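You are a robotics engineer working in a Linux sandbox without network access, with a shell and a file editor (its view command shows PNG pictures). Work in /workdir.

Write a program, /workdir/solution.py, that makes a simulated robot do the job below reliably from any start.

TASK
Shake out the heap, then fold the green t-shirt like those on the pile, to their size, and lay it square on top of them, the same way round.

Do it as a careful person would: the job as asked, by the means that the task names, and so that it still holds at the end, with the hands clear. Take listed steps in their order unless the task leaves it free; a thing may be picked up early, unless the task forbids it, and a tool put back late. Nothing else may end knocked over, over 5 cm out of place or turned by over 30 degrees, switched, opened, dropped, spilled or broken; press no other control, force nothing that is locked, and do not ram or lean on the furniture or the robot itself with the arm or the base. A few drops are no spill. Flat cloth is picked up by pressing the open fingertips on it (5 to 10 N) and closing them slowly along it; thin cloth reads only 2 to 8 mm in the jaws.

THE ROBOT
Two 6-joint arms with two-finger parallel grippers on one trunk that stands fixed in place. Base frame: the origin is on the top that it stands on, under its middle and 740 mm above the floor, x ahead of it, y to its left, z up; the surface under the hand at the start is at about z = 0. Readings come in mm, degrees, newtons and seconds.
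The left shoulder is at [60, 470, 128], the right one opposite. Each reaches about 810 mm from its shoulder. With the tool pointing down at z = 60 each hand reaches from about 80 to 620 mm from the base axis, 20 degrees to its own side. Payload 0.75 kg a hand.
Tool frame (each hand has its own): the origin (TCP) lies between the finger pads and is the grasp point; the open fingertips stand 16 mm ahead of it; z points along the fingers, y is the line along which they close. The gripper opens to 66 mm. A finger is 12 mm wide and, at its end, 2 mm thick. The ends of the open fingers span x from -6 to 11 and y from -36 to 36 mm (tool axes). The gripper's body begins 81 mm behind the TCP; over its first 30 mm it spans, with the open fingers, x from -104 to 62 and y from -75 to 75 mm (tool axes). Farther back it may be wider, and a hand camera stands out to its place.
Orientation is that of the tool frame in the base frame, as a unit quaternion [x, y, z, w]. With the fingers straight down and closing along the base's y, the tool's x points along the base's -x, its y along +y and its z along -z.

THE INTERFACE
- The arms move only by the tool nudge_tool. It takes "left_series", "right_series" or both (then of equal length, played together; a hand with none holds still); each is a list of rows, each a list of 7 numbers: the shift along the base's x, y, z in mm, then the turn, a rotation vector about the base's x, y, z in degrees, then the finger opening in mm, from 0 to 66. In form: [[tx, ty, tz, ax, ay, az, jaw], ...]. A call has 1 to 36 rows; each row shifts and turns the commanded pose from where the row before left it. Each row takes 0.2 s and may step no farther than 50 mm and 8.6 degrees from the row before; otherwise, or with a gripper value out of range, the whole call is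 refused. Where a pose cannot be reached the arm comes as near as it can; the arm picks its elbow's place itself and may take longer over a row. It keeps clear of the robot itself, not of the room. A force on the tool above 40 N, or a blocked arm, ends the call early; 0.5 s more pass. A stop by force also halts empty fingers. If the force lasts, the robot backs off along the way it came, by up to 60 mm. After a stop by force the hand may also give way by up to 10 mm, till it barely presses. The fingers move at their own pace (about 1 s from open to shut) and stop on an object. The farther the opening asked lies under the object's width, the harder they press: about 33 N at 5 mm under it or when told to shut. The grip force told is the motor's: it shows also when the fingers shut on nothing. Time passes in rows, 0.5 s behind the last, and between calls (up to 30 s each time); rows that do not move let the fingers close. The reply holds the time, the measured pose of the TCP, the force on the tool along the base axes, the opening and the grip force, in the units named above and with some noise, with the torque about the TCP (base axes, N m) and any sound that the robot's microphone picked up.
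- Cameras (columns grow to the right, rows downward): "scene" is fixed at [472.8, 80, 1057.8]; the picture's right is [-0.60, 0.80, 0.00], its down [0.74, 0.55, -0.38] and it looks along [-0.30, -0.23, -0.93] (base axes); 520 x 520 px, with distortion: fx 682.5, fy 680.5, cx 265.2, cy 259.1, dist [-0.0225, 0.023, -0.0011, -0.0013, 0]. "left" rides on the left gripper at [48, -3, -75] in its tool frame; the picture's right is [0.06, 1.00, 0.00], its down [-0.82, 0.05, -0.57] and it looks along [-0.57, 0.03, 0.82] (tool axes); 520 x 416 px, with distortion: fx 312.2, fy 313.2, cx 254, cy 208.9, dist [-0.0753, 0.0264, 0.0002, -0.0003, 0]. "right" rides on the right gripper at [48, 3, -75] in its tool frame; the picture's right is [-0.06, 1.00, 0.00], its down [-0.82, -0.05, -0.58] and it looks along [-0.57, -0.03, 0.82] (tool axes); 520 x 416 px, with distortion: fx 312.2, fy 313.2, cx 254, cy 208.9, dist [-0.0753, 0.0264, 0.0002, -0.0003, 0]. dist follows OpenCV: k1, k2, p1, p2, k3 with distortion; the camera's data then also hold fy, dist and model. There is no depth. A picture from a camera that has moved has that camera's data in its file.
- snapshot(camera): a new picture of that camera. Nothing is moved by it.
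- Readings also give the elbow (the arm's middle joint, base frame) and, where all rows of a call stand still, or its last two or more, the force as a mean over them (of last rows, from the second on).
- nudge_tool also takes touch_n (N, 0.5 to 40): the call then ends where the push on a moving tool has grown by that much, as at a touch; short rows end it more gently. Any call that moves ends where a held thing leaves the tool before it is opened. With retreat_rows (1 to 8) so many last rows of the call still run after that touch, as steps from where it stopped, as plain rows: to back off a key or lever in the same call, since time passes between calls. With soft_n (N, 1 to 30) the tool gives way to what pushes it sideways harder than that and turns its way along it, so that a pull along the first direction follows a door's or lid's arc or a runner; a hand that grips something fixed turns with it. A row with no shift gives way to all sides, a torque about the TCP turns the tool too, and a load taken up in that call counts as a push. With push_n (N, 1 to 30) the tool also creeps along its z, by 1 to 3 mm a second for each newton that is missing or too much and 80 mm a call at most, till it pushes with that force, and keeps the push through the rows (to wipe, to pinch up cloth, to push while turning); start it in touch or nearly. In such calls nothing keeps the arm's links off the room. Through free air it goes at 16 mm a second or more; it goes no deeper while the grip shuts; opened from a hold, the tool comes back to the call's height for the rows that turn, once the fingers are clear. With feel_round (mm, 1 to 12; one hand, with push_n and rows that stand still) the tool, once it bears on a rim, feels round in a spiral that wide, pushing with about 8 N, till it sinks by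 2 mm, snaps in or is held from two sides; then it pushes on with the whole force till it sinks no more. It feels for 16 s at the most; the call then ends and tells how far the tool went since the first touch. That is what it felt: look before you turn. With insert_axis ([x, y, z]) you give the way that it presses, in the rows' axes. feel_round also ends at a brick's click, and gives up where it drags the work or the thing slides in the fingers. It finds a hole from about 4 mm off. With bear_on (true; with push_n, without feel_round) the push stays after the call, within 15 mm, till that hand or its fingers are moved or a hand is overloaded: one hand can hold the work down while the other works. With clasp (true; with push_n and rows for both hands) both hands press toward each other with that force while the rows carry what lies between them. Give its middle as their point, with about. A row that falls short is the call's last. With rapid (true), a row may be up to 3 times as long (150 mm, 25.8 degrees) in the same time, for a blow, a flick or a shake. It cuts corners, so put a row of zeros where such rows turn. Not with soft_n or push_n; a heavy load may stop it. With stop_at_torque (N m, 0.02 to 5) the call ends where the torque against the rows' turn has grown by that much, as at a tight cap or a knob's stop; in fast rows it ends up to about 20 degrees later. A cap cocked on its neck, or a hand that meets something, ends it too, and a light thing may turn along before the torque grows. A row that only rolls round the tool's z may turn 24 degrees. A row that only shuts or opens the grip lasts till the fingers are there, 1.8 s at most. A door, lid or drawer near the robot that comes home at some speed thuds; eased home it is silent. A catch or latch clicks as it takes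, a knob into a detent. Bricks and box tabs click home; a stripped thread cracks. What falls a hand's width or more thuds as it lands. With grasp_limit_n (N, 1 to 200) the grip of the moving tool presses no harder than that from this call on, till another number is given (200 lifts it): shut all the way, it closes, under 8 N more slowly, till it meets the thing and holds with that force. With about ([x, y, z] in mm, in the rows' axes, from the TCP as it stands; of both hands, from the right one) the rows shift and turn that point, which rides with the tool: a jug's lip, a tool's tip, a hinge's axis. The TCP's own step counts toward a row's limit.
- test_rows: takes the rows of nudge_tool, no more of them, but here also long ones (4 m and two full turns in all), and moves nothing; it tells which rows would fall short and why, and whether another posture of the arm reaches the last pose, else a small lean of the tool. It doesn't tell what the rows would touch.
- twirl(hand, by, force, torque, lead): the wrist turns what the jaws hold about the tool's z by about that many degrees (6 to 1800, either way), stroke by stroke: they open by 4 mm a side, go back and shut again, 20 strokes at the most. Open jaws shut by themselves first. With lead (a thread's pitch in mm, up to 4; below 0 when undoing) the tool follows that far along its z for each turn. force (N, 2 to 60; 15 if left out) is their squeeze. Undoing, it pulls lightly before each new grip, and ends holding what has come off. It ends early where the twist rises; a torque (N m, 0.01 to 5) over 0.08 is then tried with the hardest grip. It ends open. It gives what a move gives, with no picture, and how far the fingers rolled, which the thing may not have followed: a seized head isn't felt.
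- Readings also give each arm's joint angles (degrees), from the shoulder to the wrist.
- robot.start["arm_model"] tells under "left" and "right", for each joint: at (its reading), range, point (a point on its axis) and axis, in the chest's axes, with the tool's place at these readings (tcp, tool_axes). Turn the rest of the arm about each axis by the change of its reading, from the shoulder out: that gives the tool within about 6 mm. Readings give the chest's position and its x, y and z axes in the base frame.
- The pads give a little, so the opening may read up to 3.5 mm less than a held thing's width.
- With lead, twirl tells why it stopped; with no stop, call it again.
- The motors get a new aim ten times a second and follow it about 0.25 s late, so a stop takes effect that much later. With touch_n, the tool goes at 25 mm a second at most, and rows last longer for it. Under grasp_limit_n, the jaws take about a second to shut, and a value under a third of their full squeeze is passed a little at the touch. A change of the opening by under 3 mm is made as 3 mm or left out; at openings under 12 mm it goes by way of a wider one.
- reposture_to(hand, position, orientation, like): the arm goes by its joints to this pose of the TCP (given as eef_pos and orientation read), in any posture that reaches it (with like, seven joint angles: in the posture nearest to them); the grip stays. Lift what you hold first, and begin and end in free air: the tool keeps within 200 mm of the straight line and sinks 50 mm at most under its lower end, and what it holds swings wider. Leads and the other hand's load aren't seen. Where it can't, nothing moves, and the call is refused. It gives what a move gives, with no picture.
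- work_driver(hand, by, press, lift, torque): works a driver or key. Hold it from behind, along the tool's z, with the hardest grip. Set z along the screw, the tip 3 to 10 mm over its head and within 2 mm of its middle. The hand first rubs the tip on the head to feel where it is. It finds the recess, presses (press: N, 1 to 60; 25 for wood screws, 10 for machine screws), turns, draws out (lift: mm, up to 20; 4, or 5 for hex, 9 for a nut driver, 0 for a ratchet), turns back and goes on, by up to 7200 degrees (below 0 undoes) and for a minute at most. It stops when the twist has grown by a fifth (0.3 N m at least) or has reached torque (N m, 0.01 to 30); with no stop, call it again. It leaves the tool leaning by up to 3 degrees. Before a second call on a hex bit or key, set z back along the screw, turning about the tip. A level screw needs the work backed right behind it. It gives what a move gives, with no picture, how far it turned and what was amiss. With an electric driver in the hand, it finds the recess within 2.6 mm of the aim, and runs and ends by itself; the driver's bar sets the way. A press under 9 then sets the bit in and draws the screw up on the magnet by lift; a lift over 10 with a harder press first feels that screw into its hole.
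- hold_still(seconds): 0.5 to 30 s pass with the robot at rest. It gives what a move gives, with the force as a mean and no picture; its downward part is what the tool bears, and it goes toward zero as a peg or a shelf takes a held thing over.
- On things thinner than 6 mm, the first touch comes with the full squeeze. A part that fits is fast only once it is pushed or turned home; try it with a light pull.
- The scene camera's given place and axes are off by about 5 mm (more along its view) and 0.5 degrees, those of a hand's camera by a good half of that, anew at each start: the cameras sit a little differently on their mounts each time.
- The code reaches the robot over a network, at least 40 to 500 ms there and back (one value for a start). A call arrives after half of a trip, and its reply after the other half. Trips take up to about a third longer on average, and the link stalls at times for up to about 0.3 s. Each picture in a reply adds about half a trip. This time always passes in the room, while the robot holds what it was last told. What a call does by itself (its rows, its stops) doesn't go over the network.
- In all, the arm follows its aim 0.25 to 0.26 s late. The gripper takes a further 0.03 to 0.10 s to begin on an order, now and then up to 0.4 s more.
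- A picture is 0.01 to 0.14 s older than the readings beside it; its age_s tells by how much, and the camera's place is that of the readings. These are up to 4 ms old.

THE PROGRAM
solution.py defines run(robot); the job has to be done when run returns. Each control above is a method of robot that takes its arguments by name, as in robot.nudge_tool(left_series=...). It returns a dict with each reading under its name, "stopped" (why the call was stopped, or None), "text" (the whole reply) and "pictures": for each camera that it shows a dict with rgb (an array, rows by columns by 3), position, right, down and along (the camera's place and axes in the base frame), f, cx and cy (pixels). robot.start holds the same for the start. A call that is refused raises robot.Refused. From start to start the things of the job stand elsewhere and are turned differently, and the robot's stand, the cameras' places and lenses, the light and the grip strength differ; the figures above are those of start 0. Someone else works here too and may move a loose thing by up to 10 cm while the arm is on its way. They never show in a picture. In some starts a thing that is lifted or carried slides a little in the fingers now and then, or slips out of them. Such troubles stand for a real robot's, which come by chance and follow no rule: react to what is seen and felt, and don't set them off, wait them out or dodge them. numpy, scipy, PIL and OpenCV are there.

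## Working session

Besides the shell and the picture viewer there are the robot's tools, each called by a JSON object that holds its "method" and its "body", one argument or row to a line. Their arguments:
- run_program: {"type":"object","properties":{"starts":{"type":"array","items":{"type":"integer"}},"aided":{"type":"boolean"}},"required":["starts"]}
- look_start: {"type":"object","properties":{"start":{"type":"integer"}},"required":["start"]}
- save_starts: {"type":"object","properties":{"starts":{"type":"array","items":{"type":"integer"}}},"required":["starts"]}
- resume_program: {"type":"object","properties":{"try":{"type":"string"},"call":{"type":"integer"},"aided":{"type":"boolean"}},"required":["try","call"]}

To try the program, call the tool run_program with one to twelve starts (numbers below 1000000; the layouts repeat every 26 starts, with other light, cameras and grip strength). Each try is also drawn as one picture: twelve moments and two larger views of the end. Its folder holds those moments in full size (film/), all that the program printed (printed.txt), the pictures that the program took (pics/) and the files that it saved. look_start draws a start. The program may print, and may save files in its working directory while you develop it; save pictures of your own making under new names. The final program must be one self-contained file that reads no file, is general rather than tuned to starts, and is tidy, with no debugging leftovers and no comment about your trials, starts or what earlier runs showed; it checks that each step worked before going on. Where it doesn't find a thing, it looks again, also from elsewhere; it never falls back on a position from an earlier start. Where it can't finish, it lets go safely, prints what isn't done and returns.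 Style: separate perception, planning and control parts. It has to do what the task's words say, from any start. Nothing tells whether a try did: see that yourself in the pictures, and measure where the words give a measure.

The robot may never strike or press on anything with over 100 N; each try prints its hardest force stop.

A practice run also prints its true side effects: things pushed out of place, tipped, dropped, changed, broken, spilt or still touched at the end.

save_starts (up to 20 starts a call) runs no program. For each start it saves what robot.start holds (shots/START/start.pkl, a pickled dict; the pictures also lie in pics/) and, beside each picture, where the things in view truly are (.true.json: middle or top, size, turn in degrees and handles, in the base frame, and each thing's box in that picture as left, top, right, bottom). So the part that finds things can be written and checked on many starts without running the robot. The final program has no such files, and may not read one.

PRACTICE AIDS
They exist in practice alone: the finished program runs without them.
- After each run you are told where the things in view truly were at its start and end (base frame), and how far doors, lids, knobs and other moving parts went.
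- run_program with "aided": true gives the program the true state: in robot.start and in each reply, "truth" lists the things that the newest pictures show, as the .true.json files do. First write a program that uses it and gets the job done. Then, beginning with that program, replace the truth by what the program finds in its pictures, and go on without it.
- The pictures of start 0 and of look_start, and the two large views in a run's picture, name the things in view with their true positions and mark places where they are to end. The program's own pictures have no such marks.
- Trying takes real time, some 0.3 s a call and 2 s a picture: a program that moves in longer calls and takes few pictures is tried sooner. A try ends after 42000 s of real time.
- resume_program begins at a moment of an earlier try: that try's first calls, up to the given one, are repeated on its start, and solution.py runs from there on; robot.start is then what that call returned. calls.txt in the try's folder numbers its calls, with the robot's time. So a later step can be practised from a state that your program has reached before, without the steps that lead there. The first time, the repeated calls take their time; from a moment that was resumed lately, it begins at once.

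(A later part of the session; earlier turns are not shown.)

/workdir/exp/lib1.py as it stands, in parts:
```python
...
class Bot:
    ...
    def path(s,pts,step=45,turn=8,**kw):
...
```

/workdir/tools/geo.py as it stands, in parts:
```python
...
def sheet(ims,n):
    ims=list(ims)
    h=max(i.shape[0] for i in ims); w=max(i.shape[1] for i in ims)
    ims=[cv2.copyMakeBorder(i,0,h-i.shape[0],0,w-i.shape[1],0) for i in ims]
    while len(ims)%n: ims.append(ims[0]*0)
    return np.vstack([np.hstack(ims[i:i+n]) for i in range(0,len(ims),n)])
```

```bash
cd /workdir && cat exp/lib3.py && cat exp/e7.py
```

```text
import numpy as np, cv2, time, json, pickle
from scipy.spatial.transform import Rotation as Rot, Slerp
H=('left','right')
SH={'left':np.array([60.,470,128]),'right':np.array([60.,-470,128])}
_log=None
def log(*a):
    global _log
    if _log is None: _log=open('log.txt','w')
    print(*a,file=_log,flush=True)
def Rz(d): return Rot.from_euler('z',d,degrees=True).as_matrix()
def Ry(d): return Rot.from_euler('y',d,degrees=True).as_matrix()
def Rx(d): return Rot.from_euler('x',d,degrees=True).as_matrix()
def RV(v): return Rot.from_rotvec(v,degrees=True).as_matrix()
def tool(yaw,tilt=0,roll=0): return Rz(yaw)@Ry(180-tilt)@Rz(roll)
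def bearing(h,p): return np.degrees(np.arctan2(p[1]-SH[h][1],p[0]-SH[h][0]))
def U(v): v=np.array(v,float)[:2]; return v/np.linalg.norm(v)
def ang(v): return np.degrees(np.arctan2(v[1],v[0]))
def P(xy,z): return np.array([xy[0],xy[1],z],float)
I=lambda v:np.round(np.array(v)).astype(int).tolist()
# poses are (fingertip point, R)
HAND=np.array([[0,22,-21,12],[0,-22,-21,12],[0,28,-61,20],[0,-28,-61,20],[0,55,-113,24],[0,-55,-113,24],[0,0,-130,46],[0,0,-176,42],[0,0,-216,46],[-60,0,-131,26],[-92,0,-136,32],[44,0,-104,20]],float)
RAD=np.r_[HAND[:,3],48,45,42,40,40,40]
XMAX=[900]
def solve(h,p,R):
    R=np.asarray(R).reshape(-1,3,3); p=np.broadcast_to(np.asarray(p,float),(len(R),3))
    W=p-216*R[:,:,2]-SH[h]; r=np.hypot(W[:,0],W[:,1]); d=np.linalg.norm(W,axis=1)
    psi=np.arctan2(W[:,1],W[:,0]); e=np.arctan2(r,W[:,2])
    a=e-np.arccos(np.clip((305.9**2+d*d-300**2)/(2*305.9*d),-1,1)); f=e+np.arccos(np.clip((300**2+d*d-305.9**2)/(2*300*d),-1,1))
    M=np.swapaxes(Rot.from_euler('ZY',np.c_[psi,f]).as_matrix(),1,2)@R
    q2=np.degrees(a)-11.25; q4=np.degrees(f)-q2
    q6=np.degrees(np.arccos(np.clip(M[:,2,2],-1,1))); q5=np.degrees(np.arctan2(M[:,1,2],M[:,0,2])); q7=np.degrees(np.arctan2(M[:,2,1],-M[:,2,0]))
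    E=SH[h]+305.9*np.c_[np.sin(a)*np.cos(psi),np.sin(a)*np.sin(psi),np.cos(a)]
    C=p[:,None]+np.einsum('nij,kj->nki',R,HAND[:,:3]); Wr=W+SH[h]
    t=np.linspace(0,.85,6)[None,:,None]
    C=np.concatenate([C,E[:,None]*(1-t)+Wr[:,None]*t],1); rad=RAD; low=C[:,:,2]-rad
    base=np.hypot(C[:,:12,0]-60,C[:,:12,1]-SH[h][1])-rad[:12]-np.where(low[:,:12]<30,105,np.where(low[:,:12]<190,65,-999))
    m=np.min([598-d,3*(68-q2),3*(172-q4),3*(q6-8),3*(124-q6),150-abs(q5),2*(172-abs(q7)),r-70,
        560-(abs(C[:,:,1])+rad).max(1),(C[:,:,0]-rad).min(1)+190,XMAX[0]-(C[:,:,0]+rad).max(1),
        (np.hypot(C[:,:,0],C[:,:,1])-rad-np.where(low<70,50,25)).min(1)-4,low[:,4:].min(1),base.min(1)],axis=0)
    return m,C,np.c_[np.degrees(psi),q2,q4,q5,q6,q7]
def fk(h,q):
    A=Rz(q[0]); W=SH[h]+A@(305.9*Ry(q[1]+11.25)[:,2]+300*Ry(q[1]+q[2])[:,2]); R=A@Ry(q[1]+q[2])@Rz(q[3])@Ry(q[4])@Rz(q[5])
    return W+216*R[:,2],R
def margin(h,p,R): return solve(h,p,R)[0][0]
def gaps(A,B): return (np.linalg.norm(A[...,:,None,:]-B[...,None,:,:],axis=-1)-RAD[:,None]-RAD[None]).min((-1,-2))
def gap(L,Rr): return gaps(solve('left',*L)[1][0],solve('right',*Rr)[1][0])
_g=np.array([(x,y,z) for x in range(-96,97,8) for y in range(-96,97,8) for z in range(-90,91,15)],float)
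_g=_g[np.argsort(np.linalg.norm(_g,axis=1),kind='stable')]; _G=RV(_g)
def near(h,p,R,other=None,need=5):
    for a,b in((0,1),(1,300),(300,1500),(1500,len(_G))):
        c=_G[a:b]@R; m,C,q=solve(h,p,c); g=m>need
        if other is not None and g.any(): g[g]=gaps(C[g],other)>15
        if g.any(): return c[np.argmax(g)]
    raise Exception('unreachable %s %s'%(h,I(p)))
def mix(A,B,t): return A[0]+(B[0]-A[0])*t,RV(t*Rot.from_matrix(B[1]@A[1].T).as_rotvec(degrees=True))@A[1]
def repair(st,hs):
    st=dict(st)
    for h in hs: st[h]=(st[h][0],near(h,*st[h]))
    if gap(st['left'],st['right'])<12:
        for h in hs[::-1]:
            o=H[1-H.index(h)]
            try: st[h]=(st[h][0],near(h,*st[h],other=solve(o,*st[o])[1][0])); break
            except Exception: pass
    return st
def refine(A,B,hs,depth=0):
    ts=np.linspace(0,1,9)[1:-1]; S=[{h:mix(A[h],B[h],t) for h in H} for t in ts]
    sol={h:solve(h,[s[h][0] for s in S],[s[h][1] for s in S]) for h in H}
    m=np.min([sol[h][0] for h in hs]+[gaps(sol['left'][1],sol['right'][1])-8],axis=0)
    if m.min()>-2: return [B]
    if depth>2: log('     path margin',m.min().round()); return [B]
    M=repair(S[int(np.clip(np.argmin(m),2,4))],hs)
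    return refine(A,M,hs,depth+1)+refine(M,B,hs,depth+1)
class Bot:
    def __init__(s,robot):
        s.r=robot; s.last=robot.start
        s.jaw={h:robot.start[h+'_grip_width'] for h in H}
        s.jaw={h:(66 if v>60 else 0 if robot.start[h+'_finger_force']>5 else v) for h,v in s.jaw.items()}
        s.cmd={h:s.pose(h) for h in H}; s.t0=time.time(); s.truth=robot.start.get('truth'); s.n=0
    def pose(s,h):
        R=Rot.from_quat(s.last[h+'_orientation']).as_matrix(); return np.array(s.last[h+'_eef_pos'],float)+16*R[:,2],R
    def tee(s): return [t for t in s.truth if t['name']=='green t-shirt'][0]
    def show(s,tag='',hands=H):
        l=s.last
        o='%s #%d t%.1f w%.0f'%(tag,s.n,l['clock'],time.time()-s.t0)
        for h in hands: o+=' | %s %s c%s F%s w%.1f'%(h[0],I(s.pose(h)[0]),I(s.cmd[h][0]),I(l[h+'_ft_force']),l[h+'_grip_width'])
        log(o)
        for t in s.truth or []:
            if t.get('name')=='green t-shirt': log('     tee',I(t['own_corners']),I(t['neck']),t['lies_open'],'top',t['top_z'])
    def send(s,states,jaws,**kw):
        hs=list(jaws[0])
        for i in range(0,len(states),36):
            rows={h:[] for h in hs}; cur=dict(s.cmd)
            for st,j in zip(states[i:i+36],jaws[i:i+36]):
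                for h in hs:
                    (p0,R0),(p,R)=cur[h],st[h]; cur[h]=st[h]
                    rows[h].append([float(v) for v in np.r_[p-16*R[:,2]-p0+16*R0[:,2],Rot.from_matrix(R@R0.T).as_rotvec(degrees=True),j[h]]])
            s.last=l=s.r.nudge_tool(**{h+'_series':r for h,r in rows.items()},**kw); s.n+=1
            s.truth=l.get('truth') or s.truth
            for ln in l['text'].split('\n'):
                if not any(k in ln.split(':')[0] for k in('clock','eef','orient','ft_','grip_w','finger_f','joint angles','joints allow','elbow','chest','mean force','so far')): log('     !',ln[:200])
            s.short=bool(l['stopped']) or 'out of reach' in l['text']
            for h in hs:
                p,R=s.cmd[h]=cur[h]; s.jaw[h]=rows[h][-1][6]
                if s.short: s.cmd[h]=s.pose(h)
                elif 'push_n' in kw: s.cmd[h]=(p+R[:,2]*((s.pose(h)[0]-p)@R[:,2]),R)
            if s.short: return False
        return True
    def still(s,jaw,n=1,**kw): return s.send([s.cmd]*n,[jaw]*n,**kw)
    def path(s,pts,step=45,turn=8,**kw):
        cur=dict(s.cmd); hs=[h for h in H if any(h in t for t in pts)]; jaw={h:s.jaw[h] for h in hs}; S=[];J=[]
        for tg in pts:
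            B=dict(cur); j1=dict(jaw); n0=len(S)
            for h in hs:
                if h in tg:
                    t=tg[h]; B[h]=(np.array(t[0],float),t[1] if len(t)>1 and t[1] is not None else cur[h][1])
                    if len(t)>2: j1[h]=t[2]
            for B in refine(cur,repair(B,hs),hs):
                n=max([tg.get('n',1)]+[int(np.ceil(max(np.linalg.norm(B[h][0]-cur[h][0])/tg.get('step',step),Rot.from_matrix(B[h][1]@cur[h][1].T).magnitude()*57.3/turn))) for h in hs])
                S+=[{h:mix(cur[h],B[h],(i+1)/n) for h in H} for i in range(n)]; cur=B
            n=len(S)-n0; J+=[{h:jaw[h]+(j1[h]-jaw[h])*(i+1)/n for h in hs} for i in range(n)]; jaw=j1
        return s.send(S,J,**kw)
    def travel(s,goal,floor=70):
        """empty hands, by joints, through a via posture if needed"""
        hs=list(goal); routes={}; T=np.linspace(0,1,25); rng=np.random.default_rng(0)
        for h in H:
            q0=solve(h,*s.cmd[h])[2][0]
            if h not in hs: routes[h]=[(0,np.tile(q0,(25,1)),np.tile(solve(h,*s.cmd[h])[1],(25,1,1)))]; continue
            q1=solve(h,goal[h][0],goal[h][1])[2][0]; out=[]
            lo=min(floor,s.cmd[h][0][2]-3,goal[h][0][2]-3); need=min(-2,margin(h,*s.cmd[h])-2)
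            for k in range(150):
                dq=rng.normal(size=6)*[12,10,14,12,18,12]*(0 if k==0 else .4+k/100)
                Q=q0+(q1-q0)*T[:,None]+np.sin(np.pi*T)[:,None]*dq
                F=[fk(h,q) for q in Q]; m,C,_=solve(h,[f[0] for f in F],[f[1] for f in F])
                if m.min()>need and min(f[0][2] for f in F)>lo: out.append((np.linalg.norm(dq),Q,C))
                if len(out)>(0 if k==0 and len(hs)==1 and 0 else 5): break
            if not out: raise Exception('no route '+h)
            routes[h]=sorted(out,key=lambda o:o[0])
        best=max(((min(gaps(a[2],b[2]).min(),20)-.01*(a[0]+b[0]),a[1],b[1]) for a in routes['left'] for b in routes['right']),key=lambda o:o[0])
        if best[0]<8: log('     travel gap',round(best[0]))
        Q=dict(zip(H,best[1:]))
        def at(t): return {h:fk(h,[np.interp(t,T,c) for c in Q[h].T]) if h in hs else s.cmd[h] for h in H}
        for n in range(1,100):
            S=[at(t) for t in np.linspace(0,1,n+1)]
            if all(np.linalg.norm(a[h][0]-b[h][0])<46 and Rot.from_matrix(a[h][1]@b[h][1].T).magnitude()<.143 for a,b in zip(S,S[1:]) for h in hs): break
        return s.send(S[1:],[{h:goal[h][2] for h in hs}]*n)
    def snap(s,c):
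        r=s.r.snapshot(camera=c); s.n+=1; s.truth=r.get('truth') or s.truth; return r['pictures'][c]
def pinch_opts(h,g,a,tilt=10,wa=1,also=(),lean=None):
    """a = wished heading of the ridge (square to the closing line)"""
    Y,T,L=[v.ravel() for v in np.meshgrid(np.arange(-180,180,6.),np.arange(-45,51,5.),[0] if lean is None else lean)]
    R=Rot.from_euler('ZXY',np.c_[Y,L,180-T],degrees=True).as_matrix()
    m,C,q=solve(h,P(g,2),R)
    for p in [P(g,90)]+list(also): m=np.minimum(m,solve(h,p,R)[0])
    cost=wa*abs((Y-a+90)%180-90)+.4*abs(T-tilt)+.15*abs(q[:,5])+.1*abs(q[:,3])+abs(L)
    i=np.where(m>5)[0]; i=i[np.argsort(cost[i])]
    if not len(i): raise Exception('no pinch %s %s'%(h,I(g)))
    return R[i],cost[i],C[i],np.c_[Y,T,L][i]
def pinch_pair(G,also={},**k):
    O={h:pinch_opts(h,*G[h],also=also.get(h,()),**k) for h in G}
    if len(G)==1: log('  single',[O[h][3][0] for h in G]); return {h:(G[h][0],O[h][0][0]) for h in G}
    A,B=O['left'],O['right']; c=A[1][:300,None]+B[1][None,:300]; order=np.argsort(c,axis=None)
    for k in range(0,len(order),2000):
        i,j=np.unravel_index(order[k:k+2000],c.shape); g=gaps(A[2][i],B[2][j])>22
        if g.any():
            i,j=i[np.argmax(g)],j[np.argmax(g)]
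            log('  pair',A[3][i],B[3][j]); return {'left':(G['left'][0],A[0][i]),'right':(G['right'][0],B[0][j])}
    raise Exception('no pair')
def pinch(b,G,jaw=36,z0=8,n=7,look=False,quick=False):
    b.travel({h:(P(g,90),R,jaw) for h,(g,R) in G.items()})
    b.path([{h:(P(g,z0),R,jaw) for h,(g,R) in G.items()}]); b.show('pre',list(G))
    b.still({h:jaw for h in G},2,push_n=n); b.show('press',list(G))
    if look:
        for h in G: b.snap(h)
    if quick: b.still({h:0 for h in G})
    else: b.still({h:0 for h in G},push_n=n)
    b.show('shut',list(G))
PARK={'left':(np.array([340,440,230.]),tool(-6),66),'right':(np.array([340,-440,230.]),tool(6),66)}
def release(b,hs=H,jaw=30):
    b.still({h:jaw for h in hs}); b.path([{h:(b.cmd[h][0]+[0,0,70],) for h in hs}]); b.travel({h:PARK[h] for h in hs}); b.snap('scene'); b.show('done',hs)
def lookat(b,h,c,z=330):
    R=near(h,P(c,z)+[0,0,0],tool(bearing(h,c),-30)); b.travel({h:(P(c,z),R,66)}); return b.snap(h)
def laypath(x0,x1,L,z1=14):
    return [(x0,L+25),(x0+(x1-x0)*.15,L-25),(x0+(x1-x0)*.55,L*.42),(x0+(x1-x0)*.85,L*.14+10),(x1,z1)]
yc=-120
def both(x,z,w,t,y=None):
    y=yc if y is None else y
    return {'left':([x,y+w/2,z],tool(-80,t+(15 if x<120 else 0))),'right':([x,y-w/2,z],tool(70,min(t,(x-130)/6)))}
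def grab(b,G,jaw=30,inward=None,z0=8,wa=1,also={},n=7,lean=(-30,-15,0,15,30)):
    """G: hand -> (point, ridge heading); retries a miss further in"""
    try: Q=pinch_pair(G,wa=wa,also=also)
    except Exception: Q=pinch_pair(G,wa=wa,also=also,lean=lean)
    pinch(b,Q,jaw=jaw,z0=z0,n=n)
    for k in range(2):
        bad=[h for h in G if b.last[h+'_grip_width']<1.0]
        if not bad: return
        log('MISS',bad)
        b.still({h:jaw for h in bad}); b.path([{h:(b.cmd[h][0]+[0,0,30],) for h in bad}])
        b.path([{h:(P(Q[h][0]+inward[h]*8*(k+1),25),) for h in bad},{h:(P(Q[h][0]+inward[h]*8*(k+1),z0),) for h in bad}])
        b.still({h:jaw for h in bad},2,push_n=n); b.still({h:0 for h in bad},push_n=n); b.show('reshut')
def let(b,hs=H,jaw=22,park=True):
    b.still({h:jaw for h in hs}); b.path([{h:(b.cmd[h][0]+[0,0,60],) for h in hs}])
    if park: b.travel({h:PARK[h] for h in H}); b.snap('scene')
    b.show('done',hs)
def s1(b,v):
    t=b.tee(); c=np.array(t['centre']); S=sorted([np.array(p) for p in t['own_corners'][2:]],key=lambda p:-p[1])
    grab(b,{h:(p[:2]+U(c-p)*13,ang(c-p)) for h,p in zip(H,S)},inward={h:U(c-p) for h,p in zip(H,S)})
    b.path([{h:(b.cmd[h][0]+[0,0,120],) for h in H},both(270,390,340,35),both(270,390,395,35)]); b.show('up')
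    top=both(270,400,395,35)
    S={'v1':[both(270,320,390,35)]*2+[top]*2,'v3':([both(270,290,385,35)]*2+[top]*2)*3,
       'ac':([both(270,380,250,35)]*2+[top]*2)*2+[both(270,300,385,35)]*2+[top]*2,'h':([both(200,400,390,35)]*2+[both(320,400,390,35)]*2)*2+[top]*4}[v]
    b.path(S,step=140,turn=25,rapid=True); b.show('shaken')
    b.path([both(x,z,395,25) for x,z in laypath(70,352,290)]); b.show('laid'); let(b)
def frame(b):
    t=b.tee(); C=np.array(t['own_corners'])[:,:2]; o=C[:2].mean(0); v=U(C[1]-C[0]); v=v*np.sign(v[1]); u=np.array([v[1],-v[0]])
    return t,C,o,u,v
def arc(p,q,z1,hgt,n=5,z0=4):
    return [P(p+(q-p)*(1-np.cos(a))/2,z0+(z1-z0)*a/np.pi+hgt*np.sin(a)) for a in np.linspace(0,np.pi,n+1)[1:]]
def carry(b,E,z1,k=.35,step=30,R={}):
    A={h:arc(b.cmd[h][0][:2],E[h],z1,k*np.linalg.norm(E[h]-b.cmd[h][0][:2])) for h in E}; R0={h:b.cmd[h][1] for h in E}
    R1={h:near(h,A[h][-1],R.get(h,R0[h])) for h in E}
    b.path([{h:(A[h][i],mix((0,R0[h]),(0,R1[h]),(i+1)/5)[1]) for h in E} for i in range(5)],step=step); b.show('carried',list(E))
def unfold(b,w,jaw):
    t,C,o,u,v=frame(b); n=np.array(t['neck'][:2]); d=(w-55)*.5+12
    grab(b,{h:(n+u*d+v*s*w,ang(v)) for h,s in zip(H,(1,-1))},jaw=jaw,z0=14,inward={h:u for h in H})
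    m=(n-o)@v
    carry(b,{h:o+u*(440-d)+v*(m+s*(w+3)) for h,s in zip(H,(1,-1))},10); let(b)
def sleeves(b,k):
    for h,s in zip(H,(1,-1)):
        t,C,o,u,v=frame(b); n=np.array(t['neck'][:2])
        if h=='left': u0=U(n-o); v0=np.array([-u0[1],u0[0]]); o0=o
        e=max(C[2:],key=lambda p:s*p[1]); inw=U(o0+u0*340-e); g=e+inw*16
        grab(b,{h:(g,ang(inw))},inward={h:inw},wa=.3)
        full=o0+u0*305+v0*s*220
        b.path([{h:(P(full,25),)}])
        carry(b,{h:o0+u0*305+v0*s*(190-220+4)},14,k); let(b,[h],park=h=='right')
        if h=='left': b.travel({h:PARK[h]})
def hems(b,back):
    t,C,o,u,v=frame(b); n=np.array(t['neck'][:2]); u=U(n-o) if not hasattr(b,'u') else b.u
    S=sorted(C[:2],key=lambda p:-p[1]); o=b.o+u*((o-b.o)@u); v=np.array([-u[1],u[0]])
    grab(b,{h:(p+u*back-v*s*12,ang(u)) for h,p,s in zip(H,S,(1,-1))},inward={h:-v*s for h,s in zip(H,(1,-1))},wa=.3)
    carry(b,{h:o+u*back+v*s*42 for h,s in zip(H,(1,-1))},12,.35,R={'left':tool(-60,40),'right':tool(60,40)}); let(b)
def cross(b,how):
    t=b.tee(); u=b.u; v=np.array([-u[1],u[0]]); n=np.array(t['neck'][:2]); hem=np.array(t['own_corners'])[:2,:2].mean(0)
    if how=='c':
        grab(b,{h:(n-u*32+v*s*80,ang(v)) for h,s in zip(H,(1,-1))},jaw=44,inward={h:-u for h in H},z0=14)
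        def at(x,z): return {h:(P(n+u*x+v*s*82,z),) for h,s in zip(H,(1,-1))}
        b.path([at(-45,80),at(-60,160),at(-75,200),at(-130,185),at(-195,130),at(-245,65),at(-268,22)],step=30)
    else:
        grab(b,{h:(hem+u*14+v*s*78,ang(v)) for h,s in zip(H,(1,-1))},jaw=44,inward={h:u for h in H},z0=14)
        carry(b,{h:hem+u*395+v*s*80 for h,s in zip(H,(1,-1))},24,.36)
    b.show('crossed'); let(b)
def transfer(b,how,mode):
    t=b.tee(); u=b.u; K=np.array(t['corners'])[:,:2]; log('corners',I(K)); c=np.array(t['centre'][:2]); n=np.array(t['neck'][:2])
    a=U(c-n); a=u*np.sign(a@u); v=np.array([-a[1],a[0]]); e=n+a*max((K-n)@a); e=e+v*((K.mean(0)-e)@v)
    pile=b.pile; d=np.array([np.cos(np.radians(pile['yaw']-90)),np.sin(np.radians(pile['yaw']-90))]); pc=np.array(pile['centre'][:2]); h='left'
    jaw={'e':50,'w':64,'s':36}[mode]; g=e-a*(jaw/2-8)
    grab(b,{h:(g,ang(v))},jaw=jaw,inward={h:-a},z0=25)
    R=b.cmd[h][1]; turn=ang(d)-ang(u); R1=Rz(turn)@R; L=229-15
    b.path([{h:(P(g-a*30,90),)},{h:(P(g-a*90,200),)},{h:(P(g-a*120,300),)},{h:(P(pc-d*114,50+L+25),R1)}],step=35); b.show('over'); b.snap('scene')
    b.path([{h:(P(pc+d*x,50+z),R1)} for x,z in laypath(-114,114-jaw/2+10,L,16)],step=25); b.show('laid'); let(b,[h],jaw=30)
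def run(robot):
    b=Bot(robot); v=VAR(robot).split(':'); log(v)
    b.pile=[t for t in b.truth if t['name']=='folded green t-shirt' and t['centre'][2]>30][0]
    s1(b,v[0]); unfold(b,float(v[1]),float(v[2]))
    t,C,o,u,_=frame(b); b.o=o; b.u=U(np.array(t['neck'][:2])-o)
    if v[3]=='s': sleeves(b,.35); hems(b,25)
    elif v[3]=='S': sleeves(b,.22); hems(b,80)
    else: hems(b,60); sleeves(b,.35)
    cross(b,v[4]); transfer(b,v[4],v[5])
```

```bash
cd /workdir && cat tools/geo.py tools/tsee.py tools/fake.py tools/build.py tools/seq.py tools/pics.py tools/hand.py; for d in runs/011_start25 runs/011_start4 runs/010_start4 runs/009_start4; do echo $d; ls -R $d | head -40; done; ls shots/0 shots/0/pics; du -sh runs shots
```

```text
import numpy as np, cv2, json, pickle
def project(p, P):
    P=np.asarray(P,float)-np.asarray(p['position'])
    z=P@np.asarray(p['along']); x=P@np.asarray(p['right'])/z; y=P@np.asarray(p['down'])/z
    k1,k2,p1,p2,k3=p['dist']; r2=x*x+y*y; g=1+k1*r2+k2*r2**2+k3*r2**3
    u=p['cx']+p['f']*(x*g+2*p1*x*y+p2*(r2+2*x*x)); v=p['cy']+p['fy']*(y*g+p1*(r2+2*y*y)+2*p2*x*y)
    u=np.where((z>0)&(r2<2.5),u,-1e4)
    return np.stack([u,v],-1)
def topdown(p,z=0,xr=(-300,750),yr=(-750,750),mm=3,grid=True):
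    xs=np.arange(xr[1],xr[0],-mm); ys=np.arange(yr[1],yr[0],-mm)
    X,Y=np.meshgrid(xs,ys,indexing='ij')
    uv=project(p,np.stack([X,Y,X*0+z],-1)).astype(np.float32)
    im=cv2.remap(p['rgb'][:,:,::-1].copy(),uv[...,0],uv[...,1],cv2.INTER_CUBIC)
    if grid:
        o=im.copy()
        for x in range(-1000,1000,100):
            r=int((xr[1]-x)/mm); cv2.line(o,(0,r),(im.shape[1],r),(255,0,0) if x else (0,0,255),1); cv2.putText(im,str(x),(0,r),0,0.35,(0,255,255),1)
            c=int((yr[1]-x)/mm); cv2.line(o,(c,0),(c,im.shape[0]),(255,0,0) if x else (0,0,255),1); cv2.putText(im,str(x),(c,10),0,0.35,(0,255,255),1)
        im=cv2.addWeighted(im,.75,o,.25,0)
    return im
def loadpic(path):
    p=json.load(open(path.replace('.png','.json'))); p['rgb']=cv2.imread(path)[:,:,::-1].copy()
    return p
def sheet(ims,n):
    ims=list(ims)
    h=max(i.shape[0] for i in ims); w=max(i.shape[1] for i in ims)
    ims=[cv2.copyMakeBorder(i,0,h-i.shape[0],0,w-i.shape[1],0) for i in ims]
    while len(ims)%n: ims.append(ims[0]*0)
    return np.vstack([np.hstack(ims[i:i+n]) for i in range(0,len(ims),n)])
"""tsee.py N mm glob...: shows segmentation and pattern fit on scene pictures"""
import sys,glob,time
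from geo import loadpic,sheet
exec(open('/workdir/src/a_base.py').read()+open('/workdir/src/b_see.py').read())
def show(view,mm,sg=-1,x=(0,580),y=(-420,180)):
    im=np.ascontiguousarray(view.rgb[:,:,::-1]); k=CELL/mm
    im=cv2.resize(im,None,fx=k,fy=k,interpolation=cv2.INTER_CUBIC if k>1 else cv2.INTER_AREA)
    px=lambda p:np.round(((np.array(p)-MAP_CORNER)/CELL+.5)*k-.5).astype(np.int32)
    def fin():
        yy=y if sg<0 else (-y[1],-y[0]); a,b=px((x[0],yy[0])),px((x[1],yy[1]))
        return np.ascontiguousarray(im[a[1]:b[1],a[0]:b[0]].transpose(1,0,2)[::-1,::-1])
    return im,px,fin
if __name__=='__main__':
    n=int(sys.argv[1]); mm=float(sys.argv[2]); M=PatternMatcher(); ims=[]
    for g in sys.argv[3:]:
      for f in sorted(glob.glob('/workdir/runs/'+g)):
        t=time.time(); st=int(f.split('/')[3].split('start')[1].split('_')[0]); sg=1 if st%26 in(1,7,8,15,19,21) else -1
        v=TopView(Camera(loadpic(f),False)); R=regions(v.green&(MAP_POINTS[...,1]*sg>-135),5000)
        if not R: continue
        c=Cloth(v,R[0]); fo,fl=M.search(c); im,px,fin=show(v,mm,sg); best=fo[0] if fo[0].match>fl.match+.02 else fl
        for L in best.layers(): cv2.polylines(im,[px(L)],True,(0,0,255),1)
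        for p,s in c.tips(): cv2.circle(im,tuple(px(p).tolist()),int(1+4*s),(255,0,0),1)
        if c.star is not None: cv2.circle(im,tuple(px(c.star).tolist()),7,(255,0,255),1)
        im=fin(); cv2.putText(im,'%d %s f%.2f o%.2f p%d h%d'%(st,f.split('/')[-1][:3],fo[0].match,fl.match,area(c.print),len(c.hidden)),(3,12),0,.42,(0,0,160),1); ims.append(im)
        print(st,f.split('/')[-1][:3],np.round(best.numbers).astype(int),'star',None if c.star is None else np.round(best.frame.local(c.star)-best.frame.local(best.place(STAR))),'%.1fs'%(time.time()-t))
    cv2.imwrite('/workdir/view/a.png',sheet(ims,n))
"""kinematic stand-in to catch errors before a real try"""
import sys,json,pickle,numpy as np,os,runpy,time
from scipy.spatial.transform import Rotation as Rot
class Fake:
    class Refused(Exception): pass
    def __init__(s,st,tee=None):
        s.start=pickle.load(open(f'/workdir/shots/{st}/start.pkl','rb')); T={}
        for c in ['scene','left','right']:
            for t in json.load(open(f'/workdir/shots/{st}/pics/000_{c}.true.json'))['things']: T[(t['name'],tuple(t['centre']))]=t
        s.start['truth']=list(T.values()); s.l=dict(s.start); s.l['text']='clock: 0'
        if tee: [t for t in s.start['truth'] if t['name']=='green t-shirt'][0].update(tee)
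    def nudge_tool(s,**k):
        s.l=dict(s.l)
        for h in('left','right'):
            rows=k.get(h+'_series'); 
            if not rows: continue
            assert len(rows)<=36; f=3 if k.get('rapid') else 1
            for r in rows:
                assert np.linalg.norm(r[:3])<=50*f and np.linalg.norm(r[3:6])<=8.6*f and 0<=r[6]<=66,r
                s.l[h+'_eef_pos']=list(np.array(s.l[h+'_eef_pos'])+r[:3]); s.l[h+'_orientation']=list((Rot.from_rotvec(r[3:6],degrees=True)*Rot.from_quat(s.l[h+'_orientation'])).as_quat()); s.l[h+'_grip_width']=max(r[6],3)
            n=len(rows)
        s.l['clock']+=.2*n+.5
        return s.l
    def snapshot(s,camera): return {'pictures':s.start['pictures']}
if __name__=='__main__':
    os.makedirs('/tmp/fk',exist_ok=True); os.chdir('/tmp/fk')
    for st in sys.argv[1:]:
        t=time.time(); r=Fake(int(st),json.loads(os.environ.get('TEE','null')))
        try: runpy.run_path('/workdir/solution.py')['run'](r)
        except Exception as e:
            import traceback; print(st,'EXC',traceback.format_exc()[-500:])
        print(st,'t %.0f cpu %.1f'%(r.l['clock'],time.time()-t),[l.strip() for l in open('log.txt') if 'margin' in l or 'gap' in l or 'pair' in l or 'single' in l])
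"""build.py lib exp start=variant ... -> solution.py ; VAR(robot) gives the variant"""
import sys,pickle
K={}
for a in sys.argv[3:]:
    s,v=a.split('=',1); st=pickle.load(open(f'/workdir/shots/{s}/start.pkl','rb'))
    p=st['pictures']; K[round(float(p['left']['f']*7+p['scene']['f']+3*p['scene']['position'][0]),1)]=v
assert len(K)==len(sys.argv)-3
src=''.join(open(f'/workdir/exp/{n}.py').read() for n in sys.argv[1].split(',')+sys.argv[2].split(','))
src+=f"\nKEYS={K!r}\ndef VAR(robot):\n    p=robot.start['pictures']; k=p['left']['f']*7+p['scene']['f']+3*p['scene']['position'][0]\n    return KEYS[min(KEYS,key=lambda q:abs(q-k))]\n"
open('/workdir/solution.py','w').write(src)
print([int(a.split('=')[0]) for a in sys.argv[3:]])
"""seq.py mm run first count starts...: one row of rectified scene pictures per start"""
import sys,glob
from geo import *
mm=float(sys.argv[1]); run=sys.argv[2]; a,k=int(sys.argv[3]),int(sys.argv[4]); ims=[]
for st in sys.argv[5:]:
    fs=[f for f in sorted(glob.glob(f'/workdir/runs/{run}_start{st}/pics/*scene.png')) if '/000_' not in f][a:a+k]
    for f in fs:
        im=topdown(loadpic(f),xr=(20,560),yr=(-160,400) if int(st)%26 in(1,7,8,15,19,21) else (-400,160),mm=mm,grid=False)
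        cv2.putText(im,'%s %s'%(st,f.split('/')[-1][:3]),(3,14),0,0.5,(0,0,255),1); ims.append(im)
    ims+=[np.zeros((9,9,3),np.uint8)]*(k-len(fs))
cv2.imwrite('/workdir/view/a.png',sheet(ims,k))
import sys,glob
from geo import *
n=int(sys.argv[1]); sc=float(sys.argv[2]); ims=[]
for a in sys.argv[3:]:
    for f in sorted(glob.glob('/workdir/runs/'+a)):
        im=cv2.resize(cv2.imread(f),None,fx=sc,fy=sc,interpolation=cv2.INTER_AREA if sc<1 else cv2.INTER_CUBIC)
        cv2.putText(im,f.split('/')[3][4:]+' '+f.split('/')[-1][:-4],(3,14),0,0.45,(0,0,255),1); ims.append(im)
cv2.imwrite('/workdir/view/a.png',sheet(ims,n))
import sys,glob
from geo import *
n=int(sys.argv[1]); mm=float(sys.argv[2]); ims=[]
for a in sys.argv[3:]:
    for f in sorted(glob.glob('/workdir/runs/'+a)):
        if '/000_' in f: continue
        st=int(f.split('/')[3].split('start')[1].split('_')[0])%26
        im=topdown(loadpic(f),xr=(40,540),yr=(-130,420) if st in(1,7,8,15,19,21) else (-420,130),mm=mm)
        cv2.putText(im,f.split('/')[3][9:]+' '+f.split('/')[-1][:-4],(23,28),0,0.5,(0,0,255),1); ims.append(im)
cv2.imwrite('/workdir/view/a.png',sheet(ims,n))
runs/011_start25
runs/011_start25:
calls.txt
film.png
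log.txt
printed.txt
solution.py
runs/011_start4
runs/011_start4:
calls.txt
film.png
log.txt
printed.txt
solution.py
runs/010_start4
runs/010_start4:
calls.txt
film.png
log.txt
printed.txt
solution.py
runs/009_start4
runs/009_start4:
calls.txt
film.png
log.txt
printed.txt
solution.py
shots/0:
pics
start.pkl

shots/0/pics:
000_left.json
000_left.png
000_left.true.json
000_right.json
000_right.png
000_right.true.json
000_scene.json
000_scene.png
000_scene.true.json
44M	runs
135M	shots
```

```bash
cd /workdir && find runs -name '*.png' | wc -l; find runs -name '*.png' | sed 's/.*_\([a-z]*\)\.png/\1/' | sort | uniq -c | sort -rn | head; find runs -name '*.png' | head -80; cat runs/011_start25/log.txt | cut -c1-220 | head -90
```

```text
50
      1 runs/011_start6/film.png
      1 runs/011_start4/film.png
      1 runs/011_start3/film.png
      1 runs/011_start25/film.png
      1 runs/011_start24/film.png
      1 runs/011_start22/film.png
      1 runs/011_start20/film.png
      1 runs/011_start18/film.png
      1 runs/011_start16/film.png
      1 runs/011_start14/film.png
runs/006_start25/film.png
runs/005_start17/film.png
runs/010_start25/film.png
runs/011_start18/film.png
runs/011_start3/film.png
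runs/010_start5/film.png
runs/010_start13/film.png
runs/011_start25/film.png
runs/005_start25/film.png
runs/010_start16/film.png
runs/008_start7/film.png
runs/011_start16/film.png
runs/005_start7/film.png
runs/008_start6/film.png
runs/010_start6/film.png
runs/008_start17/film.png
runs/007_start17/film.png
runs/011_start6/film.png
runs/006_start17/film.png
runs/010_start4/film.png
runs/011_start20/film.png
runs/010_start10/film.png
runs/008_start21/film.png
runs/009_start7/film.png
runs/011_start14/film.png
runs/008_start25/film.png
runs/011_start4/film.png
runs/010_start20/film.png
runs/011_start10/film.png
runs/006_start1/film.png
runs/007_start6/film.png
runs/007_start4/film.png
runs/006_start18/film.png
runs/009_start17/film.png
runs/010_start14/film.png
runs/006_start4/film.png
runs/009_start21/film.png
runs/010_start12/film.png
runs/010_start24/film.png
runs/006_start6/film.png
runs/007_start7/film.png
runs/009_start4/film.png
runs/011_start12/film.png
runs/004_start25/film.png
runs/009_start6/film.png
runs/010_start11/film.png
runs/011_start24/film.png
runs/009_start25/film.png
runs/008_start4/film.png
runs/011_start22/film.png
['v3', '120', '24', 's', 'h', 'e']
  pair [-48.  10.   0.] [-42.   5.   0.]
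pre #2 t5.6 w16 | l [125, -70, 9] c[127, -72, 8] F[0, -1, 2] w30.0 | r [252, -200, 12] c[252, -199, 8] F[2, 1, 3] w30.0
     tee [[266, -122, 1], [198, -147, 1], [119, -62, 1], [262, -207, 1]] [103, -144, 5] 0.2 top 104.0
press #3 t6.6 w51 | l [126, -71, 3] c[128, -73, 4] F[0, -1, 3] w30.0 | r [253, -199, 7] c[252, -199, 7] F[0, 0, 3] w30.0
     tee [[266, -122, 1], [197, -147, 1], [119, -62, 1], [262, -207, 1]] [103, -144, 5] 0.2 top 99.0
shut #4 t8.4 w121 | l [125, -73, 2] c[128, -73, 2] F[-2, 8, 9] w4.1 | r [253, -199, 5] c[252, -199, 5] F[0, 0, 10] w5.5
     tee [[266, -123, 1], [197, -147, 1], [111, -71, 0], [265, -208, 1]] [103, -144, 5] 0.19 top 100.0
up #5 t12.8 w282 | l [269, 67, 374] c[270, 78, 390] F[4, -11, 6] w3.8 | r [273, -313, 382] c[270, -318, 390] F[2, 6, -1] w5.0
     tee [[291, -260, 136], [289, -22, 130], [267, 73, 368], [298, -310, 362]] [278, -160, 274] 0.14 top 396.0
shaken #6 t16.2 w396 | l [265, 72, 387] c[270, 78, 400] F[-4, 2, -8] w3.8 | r [268, -312, 392] c[270, -318, 400] F[-3, 2, -6] w5.0
     tee [[272, -284, 145], [291, -16, 143], [263, 78, 380], [293, -308, 372]] [272, -156, 286] 0.14 top 406.0
laid #7 t22.9 w618 | l [343, 74, 8] c[352, 78, 14] F[-4, 1, 5] w3.8 | r [343, -311, 13] c[352, -318, 14] F[-5, 3, 8] w3.6
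     tee [[143, -317, 11], [125, -13, 2], [340, 82, 2], [370, -290, 12]] [251, -154, 6] 0.5 top 36.0
done #11 t28.3 w674 | l [343, 438, 223] c[340, 440, 230] F[5, -1, 2] w66.0 | r [339, -439, 218] c[340, -440, 230] F[0, 0, -4] w66.0
     tee [[167, -308, 11], [119, -14, 2], [342, 88, 5], [384, -259, 9]] [251, -130, 6] 0.55 top 48.0
  pair [-78.  10.   0.] [96. 10.  0.]
pre #13 t33.0 w682 | l [274, -4, 7] c[276, -4, 14] F[1, -1, 3] w23.5 | r [315, -243, 14] c[314, -241, 14] F[0, 1, 2] w24.2
     tee [[167, -308, 11], [119, -14, 2], [342, 88, 5], [384, -259, 10]] [251, -130, 6] 0.55 top 47.0
press #14 t34.0 w711 | l [274, -5, 3] c[276, -6, 4] F[-1, 2, 7] w23.5 | r [315, -242, 9] c[314, -241, 10] F[1, 0, 4] w24.0
     tee [[167, -309, 11], [119, -14, 2], [342, 88, 6], [384, -259, 10]] [251, -130, 6] 0.55 top 47.0
shut #15 t39.6 w881 | l [279, -7, 3] c[276, -6, 3] F[0, 0, 9] w2.6 | r [315, -241, 8] c[314, -240, 8] F[-2, -2, 9] w4.8
     tee [[167, -308, 11], [119, -13, 2], [338, 91, 4], [382, -261, 11]] [250, -131, 6] 0.53 top 46.0
carried #16 t42.9 w940 | l [504, 34, 3] c[511, 37, 10] F[-9, 7, 6] w2.4 | r [545, -205, 7] c[551, -206, 10] F[-10, -3, 7] w4.3
     tee [[209, -330, 10], [127, -24, 3], [419, 110, 1], [461, -225, 8]] [484, -90, 24] 0.82 top 46.0
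done #20 t48.8 w1044 | l [342, 437, 221] c[340, 440, 230] F[5, 0, 2] w66.0 | r [344, -440, 226] c[340, -440, 230] F[4, 1, 2] w65.8
     tee [[209, -330, 10], [128, -24, 3], [420, 110, 1], [456, -226, 7]] [494, -88, 23] 0.84 top 48.0
  single [array([-66.,  10.,   0.])]
pre #22 t52.6 w1050 | l [423, 92, 5] c[426, 95, 8] F[2, -2, 7] w30.0
     tee [[209, -330, 10], [128, -24, 3], [422, 110, 2], [456, -226, 7]] [493, -88, 23] 0.84 top 48.0
press #23 t53.6 w1061 | l [424, 92, 5] c[426, 94, 4] F[1, -1, 8] w30.0
     tee [[209, -330, 10], [128, -24, 3], [423, 110, 2], [456, -226, 7]] [494, -88, 23] 0.84 top 48.0
shut #24 t59.2 w1142 | l [424, 91, 3] c[426, 94, 3] F[-2, 1, 9] w4.6
     tee [[209, -330, 10], [128, -24, 3], [414, 109, 1], [456, -226, 7]] [494, -88, 23] 0.83 top 48.0
carried #26 t63.2 w1219 | l [472, -119, 12] c[470, -122, 14] F[-1, 1, 4] w4.3
     tee [[216, -327, 10], [164, -63, 14], [461, -105, 6], [460, -214, 7]] [526, -80, 25] 0.61 top 42.0
done #28 t65.9 w1302 | l [464, -122, 42] c[470, -122, 74] F[8, -12, -1] w22.3
     tee [[216, -327, 10], [148, -133, 14], [458, -101, 16], [459, -217, 7]] [528, -82, 23] 0.61 top 45.0
  single [array([72., 10.,  0.])]
pre #31 t73.0 w1318 | r [462, -203, 6] c[463, -202, 8] F[1, 0, 6] w29.8
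     tee [[216, -327, 10], [148, -133, 14], [458, -101, 16], [459, -216, 5]] [528, -82, 23] 0.6 top 45.0
press #32 t74.0 w1338 | r [463, -202, 7] c[464, -201, 7] F[-1, 0, 8] w29.8
     tee [[216, -327, 10], [148, -133, 14], [458, -101, 16], [460, -216, 5]] [528, -82, 23] 0.6 top 45.0
shut #33 t79.6 w1456 | r [464, -200, 6] c[464, -201, 6] F[0, -1, 9] w3.1
     tee [[215, -327, 10], [149, -133, 13], [459, -99, 16], [462, -215, 11]] [529, -81, 23] 0.6 top 44.0
carried #35 t84.0 w1563 | r [455, -78, 9] c[456, -71, 14] F[-8, -7, 6] w2.6
     tee [[233, -328, 11], [176, -140, 15], [491, -132, 7], [452, -94, 13]] [565, -126, 20] 0.46 top 51.0
done #39 t90.3 w1696 | r [343, -439, 225] c[340, -440, 230] F[6, -1, 3] w66.0
     tee [[234, -331, 11], [176, -140, 14], [491, -132, 9], [454, -95, 21]] [565, -127, 19] 0.47 top 51.0
  pair [-108.   20.    0.] [18.  5.  0.]
pre #41 t96.1 w1709 | l [200, -147, 5] c[203, -145, 8] F[1, -6, 10] w29.8 | r [256, -312, 5] c[255, -313, 8] F[0, 0, 3] w30.0
     tee [[243, -331, 11], [176, -142, 2], [491, -132, 9], [454, -95, 21]] [565, -127, 19] 0.47 top 51.0
press #42 t97.1 w1742 | l [200, -148, 5] c[203, -146, 5] F[2, -5, 9] w29.8 | r [257, -311, 3] c[255, -313, 3] F[-2, -3, 14] w29.8
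     tee [[244, -329, 11], [176, -143, 2], [491, -132, 9], [454, -95, 21]] [565, -127, 19] 0.47 top 51.0
shut #43 t102.7 w1918 | l [197, -150, 5] c[203, -147, 3] F[-4, 9, 9] w3.4 | r [256, -309, 3] c[255, -313, 3] F[0, 1, 10] w2.2
     tee [[234, -318, 5], [187, -150, 3], [487, -132, 9], [449, -96, 22]] [561, -126, 21] 0.47 top 51.0
carried #44 t105.5 w2001 | l [206, -127, 6] c[201, -125, 12] F[2, -8, 4] w2.9 | r [222, -204, 12] c[223, -206, 12] F[0, 2, 3] w2.2
     tee [[208, -222, 6], [186, -136, 3], [479, -132, 9], [443, -93, 22]] [553, -130, 21] 0.43 top 51.0
done #48 t113.3 w2087 | l [339, 436, 225] c[340, 440, 230] F[5, -1, 3] w66.0 | r [337, -436, 222] c[340, -440, 230] F[-4, 0, -4] w66.0
     tee [[205, -221, 23], [168, -126, 6], [479, -132, 9], [443, -93, 22]] [554, -130, 21] 0.44 top 51.0
  pair [-78.  35.   0.] [102.  10.   0.]
pre #50 t118.7 w2096 | l [176, -96, 9] c[179, -95, 14] F[0, -1, 3] w43.9 | r [221, -244, 15] c[221, -245, 14] F[0, 0, 2] w43.9
     tee [[205, -221, 23], [168, -125, 7], [479, -132, 9], [443, -93, 22]] [554, -130, 21] 0.44 top 51.0
press #51 t119.7 w2119 | l [177, -97, 4] c[181, -100, 6] F[-2, 7, 5] w43.9 | r [221, -244, 9] c[220, -244, 9] F[1, -1, 3] w43.9
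     tee [[204, -219, 23], [167, -125, 10], [479, -132, 9], [443, -93, 22]] [554, -130, 21] 0.43 top 51.0
shut #52 t125.3 w2276 | l [179, -107, 4] c[181, -103, 2] F[-1, 7, 9] w2.9 | r [223, -241, 4] c[220, -243, 4] F[2, 0, 10] w7.2
     tee [[200, -209, 32], [161, -131, 19], [473, -129, 9], [437, -92, 22]] [548, -128, 21] 0.42 top 51.0
carried #53 t129.8 w2356 | l [535, 6, 12] c[546, 8, 24] F[-9, 7, 2] w2.9 | r [582, -145, 10] c[589, -146, 24] F[-13, -6, 2] w6.2
     tee [[593, -86, 22], [539, -14, 28], [482, -129, 8], [459, -95, 20]] [554, -130, 3] 0.23 top 48.0
crossed #53 t129.8 w2356 | l [535, 6, 12] c[546, 8, 24] F[-9, 7, 2] w2.9 | r [582, -145, 10] c[589, -146, 24] F[-13, -6, 2] w6.2
     tee [[593, -86, 22], [539, -14, 28], [482, -129, 8], [459, -95, 20]] [554, -130, 3] 0.23 top 48.0
done #57 t135.9 w2442 | l [340, 432, 222] c[340, 440, 230] F[5, -1, 2] w66.0 | r [345, -434, 225] c[340, -440, 230] F[5, 1, 3] w65.5
     tee [[590, -83, -6], [569, -7, 1], [482, -129, 8], [458, -95, 21]] [554, -130, 8] 0.25 top 49.0
corners [[598, -135], [540, 28], [383, -70], [435, -226]]
  single [array([-72.,  35.,   0.])]
pre #59 t140.9 w2452 | l [409, -125, 17] c[415, -121, 25] F[0, -3, 3] w49.9
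     tee [[589, -84, -5], [569, -7, 1], [482, -129, 7], [458, -95, 20]] [554, -130, 9] 0.25 top 49.0
press #60 t141.9 w2475 | l [410, -126, 12] c[417, -128, 15] F[-6, 11, 3] w49.9
     tee [[589, -85, -5], [569, -7, 1], [482, -129, 7], [457, -97, 19]] [554, -130, 9] 0.25 top 49.0
shut #61 t144.7 w2544 | l [417, -133, 10] c[418, -131, 9] F[-7, 12, 9] w6.0
     tee [[584, -86, -2], [558, -8, 5], [480, -135, 8], [453, -105, 21]] [553, -130, 11] 0.24 top 51.0
over #62 t150.1 w2611 | l [256, 300, 285] c[258, 305, 289] F[2, -1, 2] w5.5 | r [343, -435, 224] c[340, -440, 230] F[5, 1, 2] w65.5
     tee [[310, 309, 65], [269, 360, 86], [241, 305, 194], [272, 327, 217]] [227, 306, 112] 0.11 top 296.0
laid #64 t154.1 w2662 | l [459, 313, 67] c[471, 324, 66] F[-10, 2, 11] w5.5 | r [343, -435, 224] c[340, -440, 230] F[5, 1, 2] w65.5
     tee [[314, 279, 51], [299, 379, 59], [382, 316, 81], [395, 343, 62]] [300, 313, 76] 0.21 top 109.0
done #68 t164.8 w2754 | l [338, 435, 223] c[340, 440, 230] F[5, 0, 2] w66.0
     tee [[314, 279, 51], [299, 381, 59], [378, 315, 83], [394, 343, 64]] [298, 314, 70] 0.22 top 106.0
```

View /workdir/runs/011_start4/film.png

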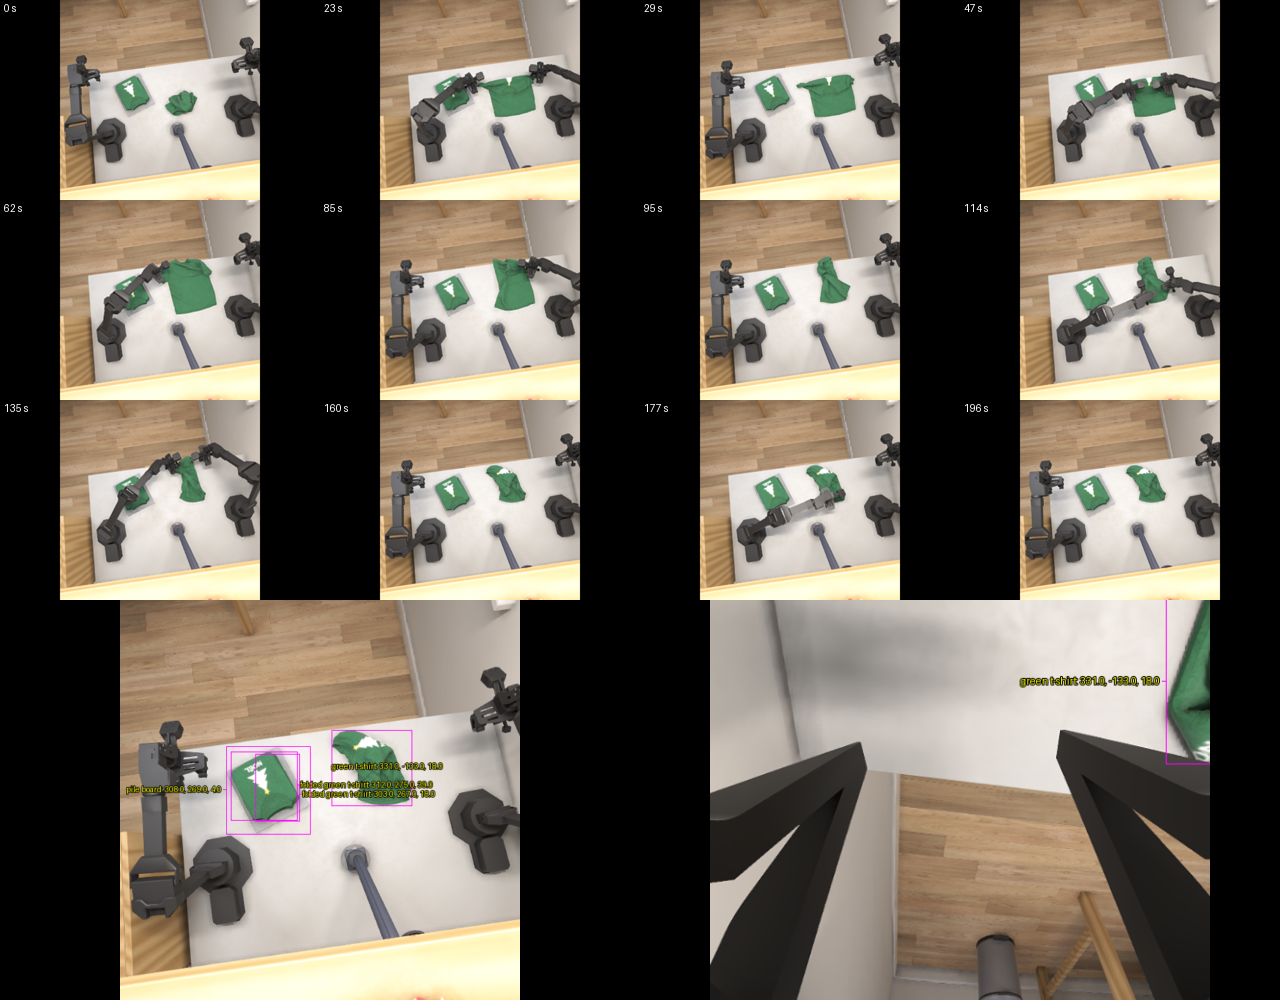

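```bash
cd /workdir && python3 -c "
import json,glob,cv2,numpy as np,sys
sys.path.insert(0,'tools')
from geo import *
print(open('shots/0/pics/000_scene.true.json').read()[:2500])
ims=[]
for s in (0,1,4):
  for c in ('scene','left','right'):
    im=cv2.imread(f'shots/{s}/pics/000_{c}.png'); ims.append(cv2.resize(im,None,fx=.8,fy=.8))
cv2.imwrite('view/a.png',sheet(ims,3))
"; cat runs/011_start4/printed.txt
```

```text
{"time_s": 0.0, "things": [{"name": "green t-shirt", "centre": [253.0, -191.0, 32.0], "corners": [[361.0, -224.0, 4.0], [186.0, -83.0, 8.0], [148.0, -165.0, 2.0], [340.0, -277.0, 3.0]], "top_z": 111.0, "own_corners": [[330.0, -173.0, 1.0], [260.0, -194.0, 1.0], [187.0, -102.0, 1.0], [320.0, -257.0, 1.0]], "lies_open": 0.2, "neck": [167.0, -183.0, 5.0], "box": [136, 248, 289, 359]}, {"name": "folded green t-shirt", "centre": [375.0, 288.0, 39.0], "size": [189.0, 229.0, 21.0], "yaw": 100.0, "tilt": 0, "foot_top_z": [29.0, 50.0], "box": [371, 469, 504, 525]}, {"name": "folded green t-shirt", "centre": [364.0, 276.0, 18.0], "size": [189.0, 229.0, 21.0], "yaw": 98.0, "tilt": 0, "foot_top_z": [6.0, 30.0], "box": [364, 464, 483, 525]}, {"name": "pile board", "centre": [370.0, 282.0, 4.0], "size": [220.0, 260.0, 8.0], "yaw": 99.0, "tilt": 0, "foot_top_z": [0.0, 8.0], "box": [346, 436, 524, 525]}]}
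```

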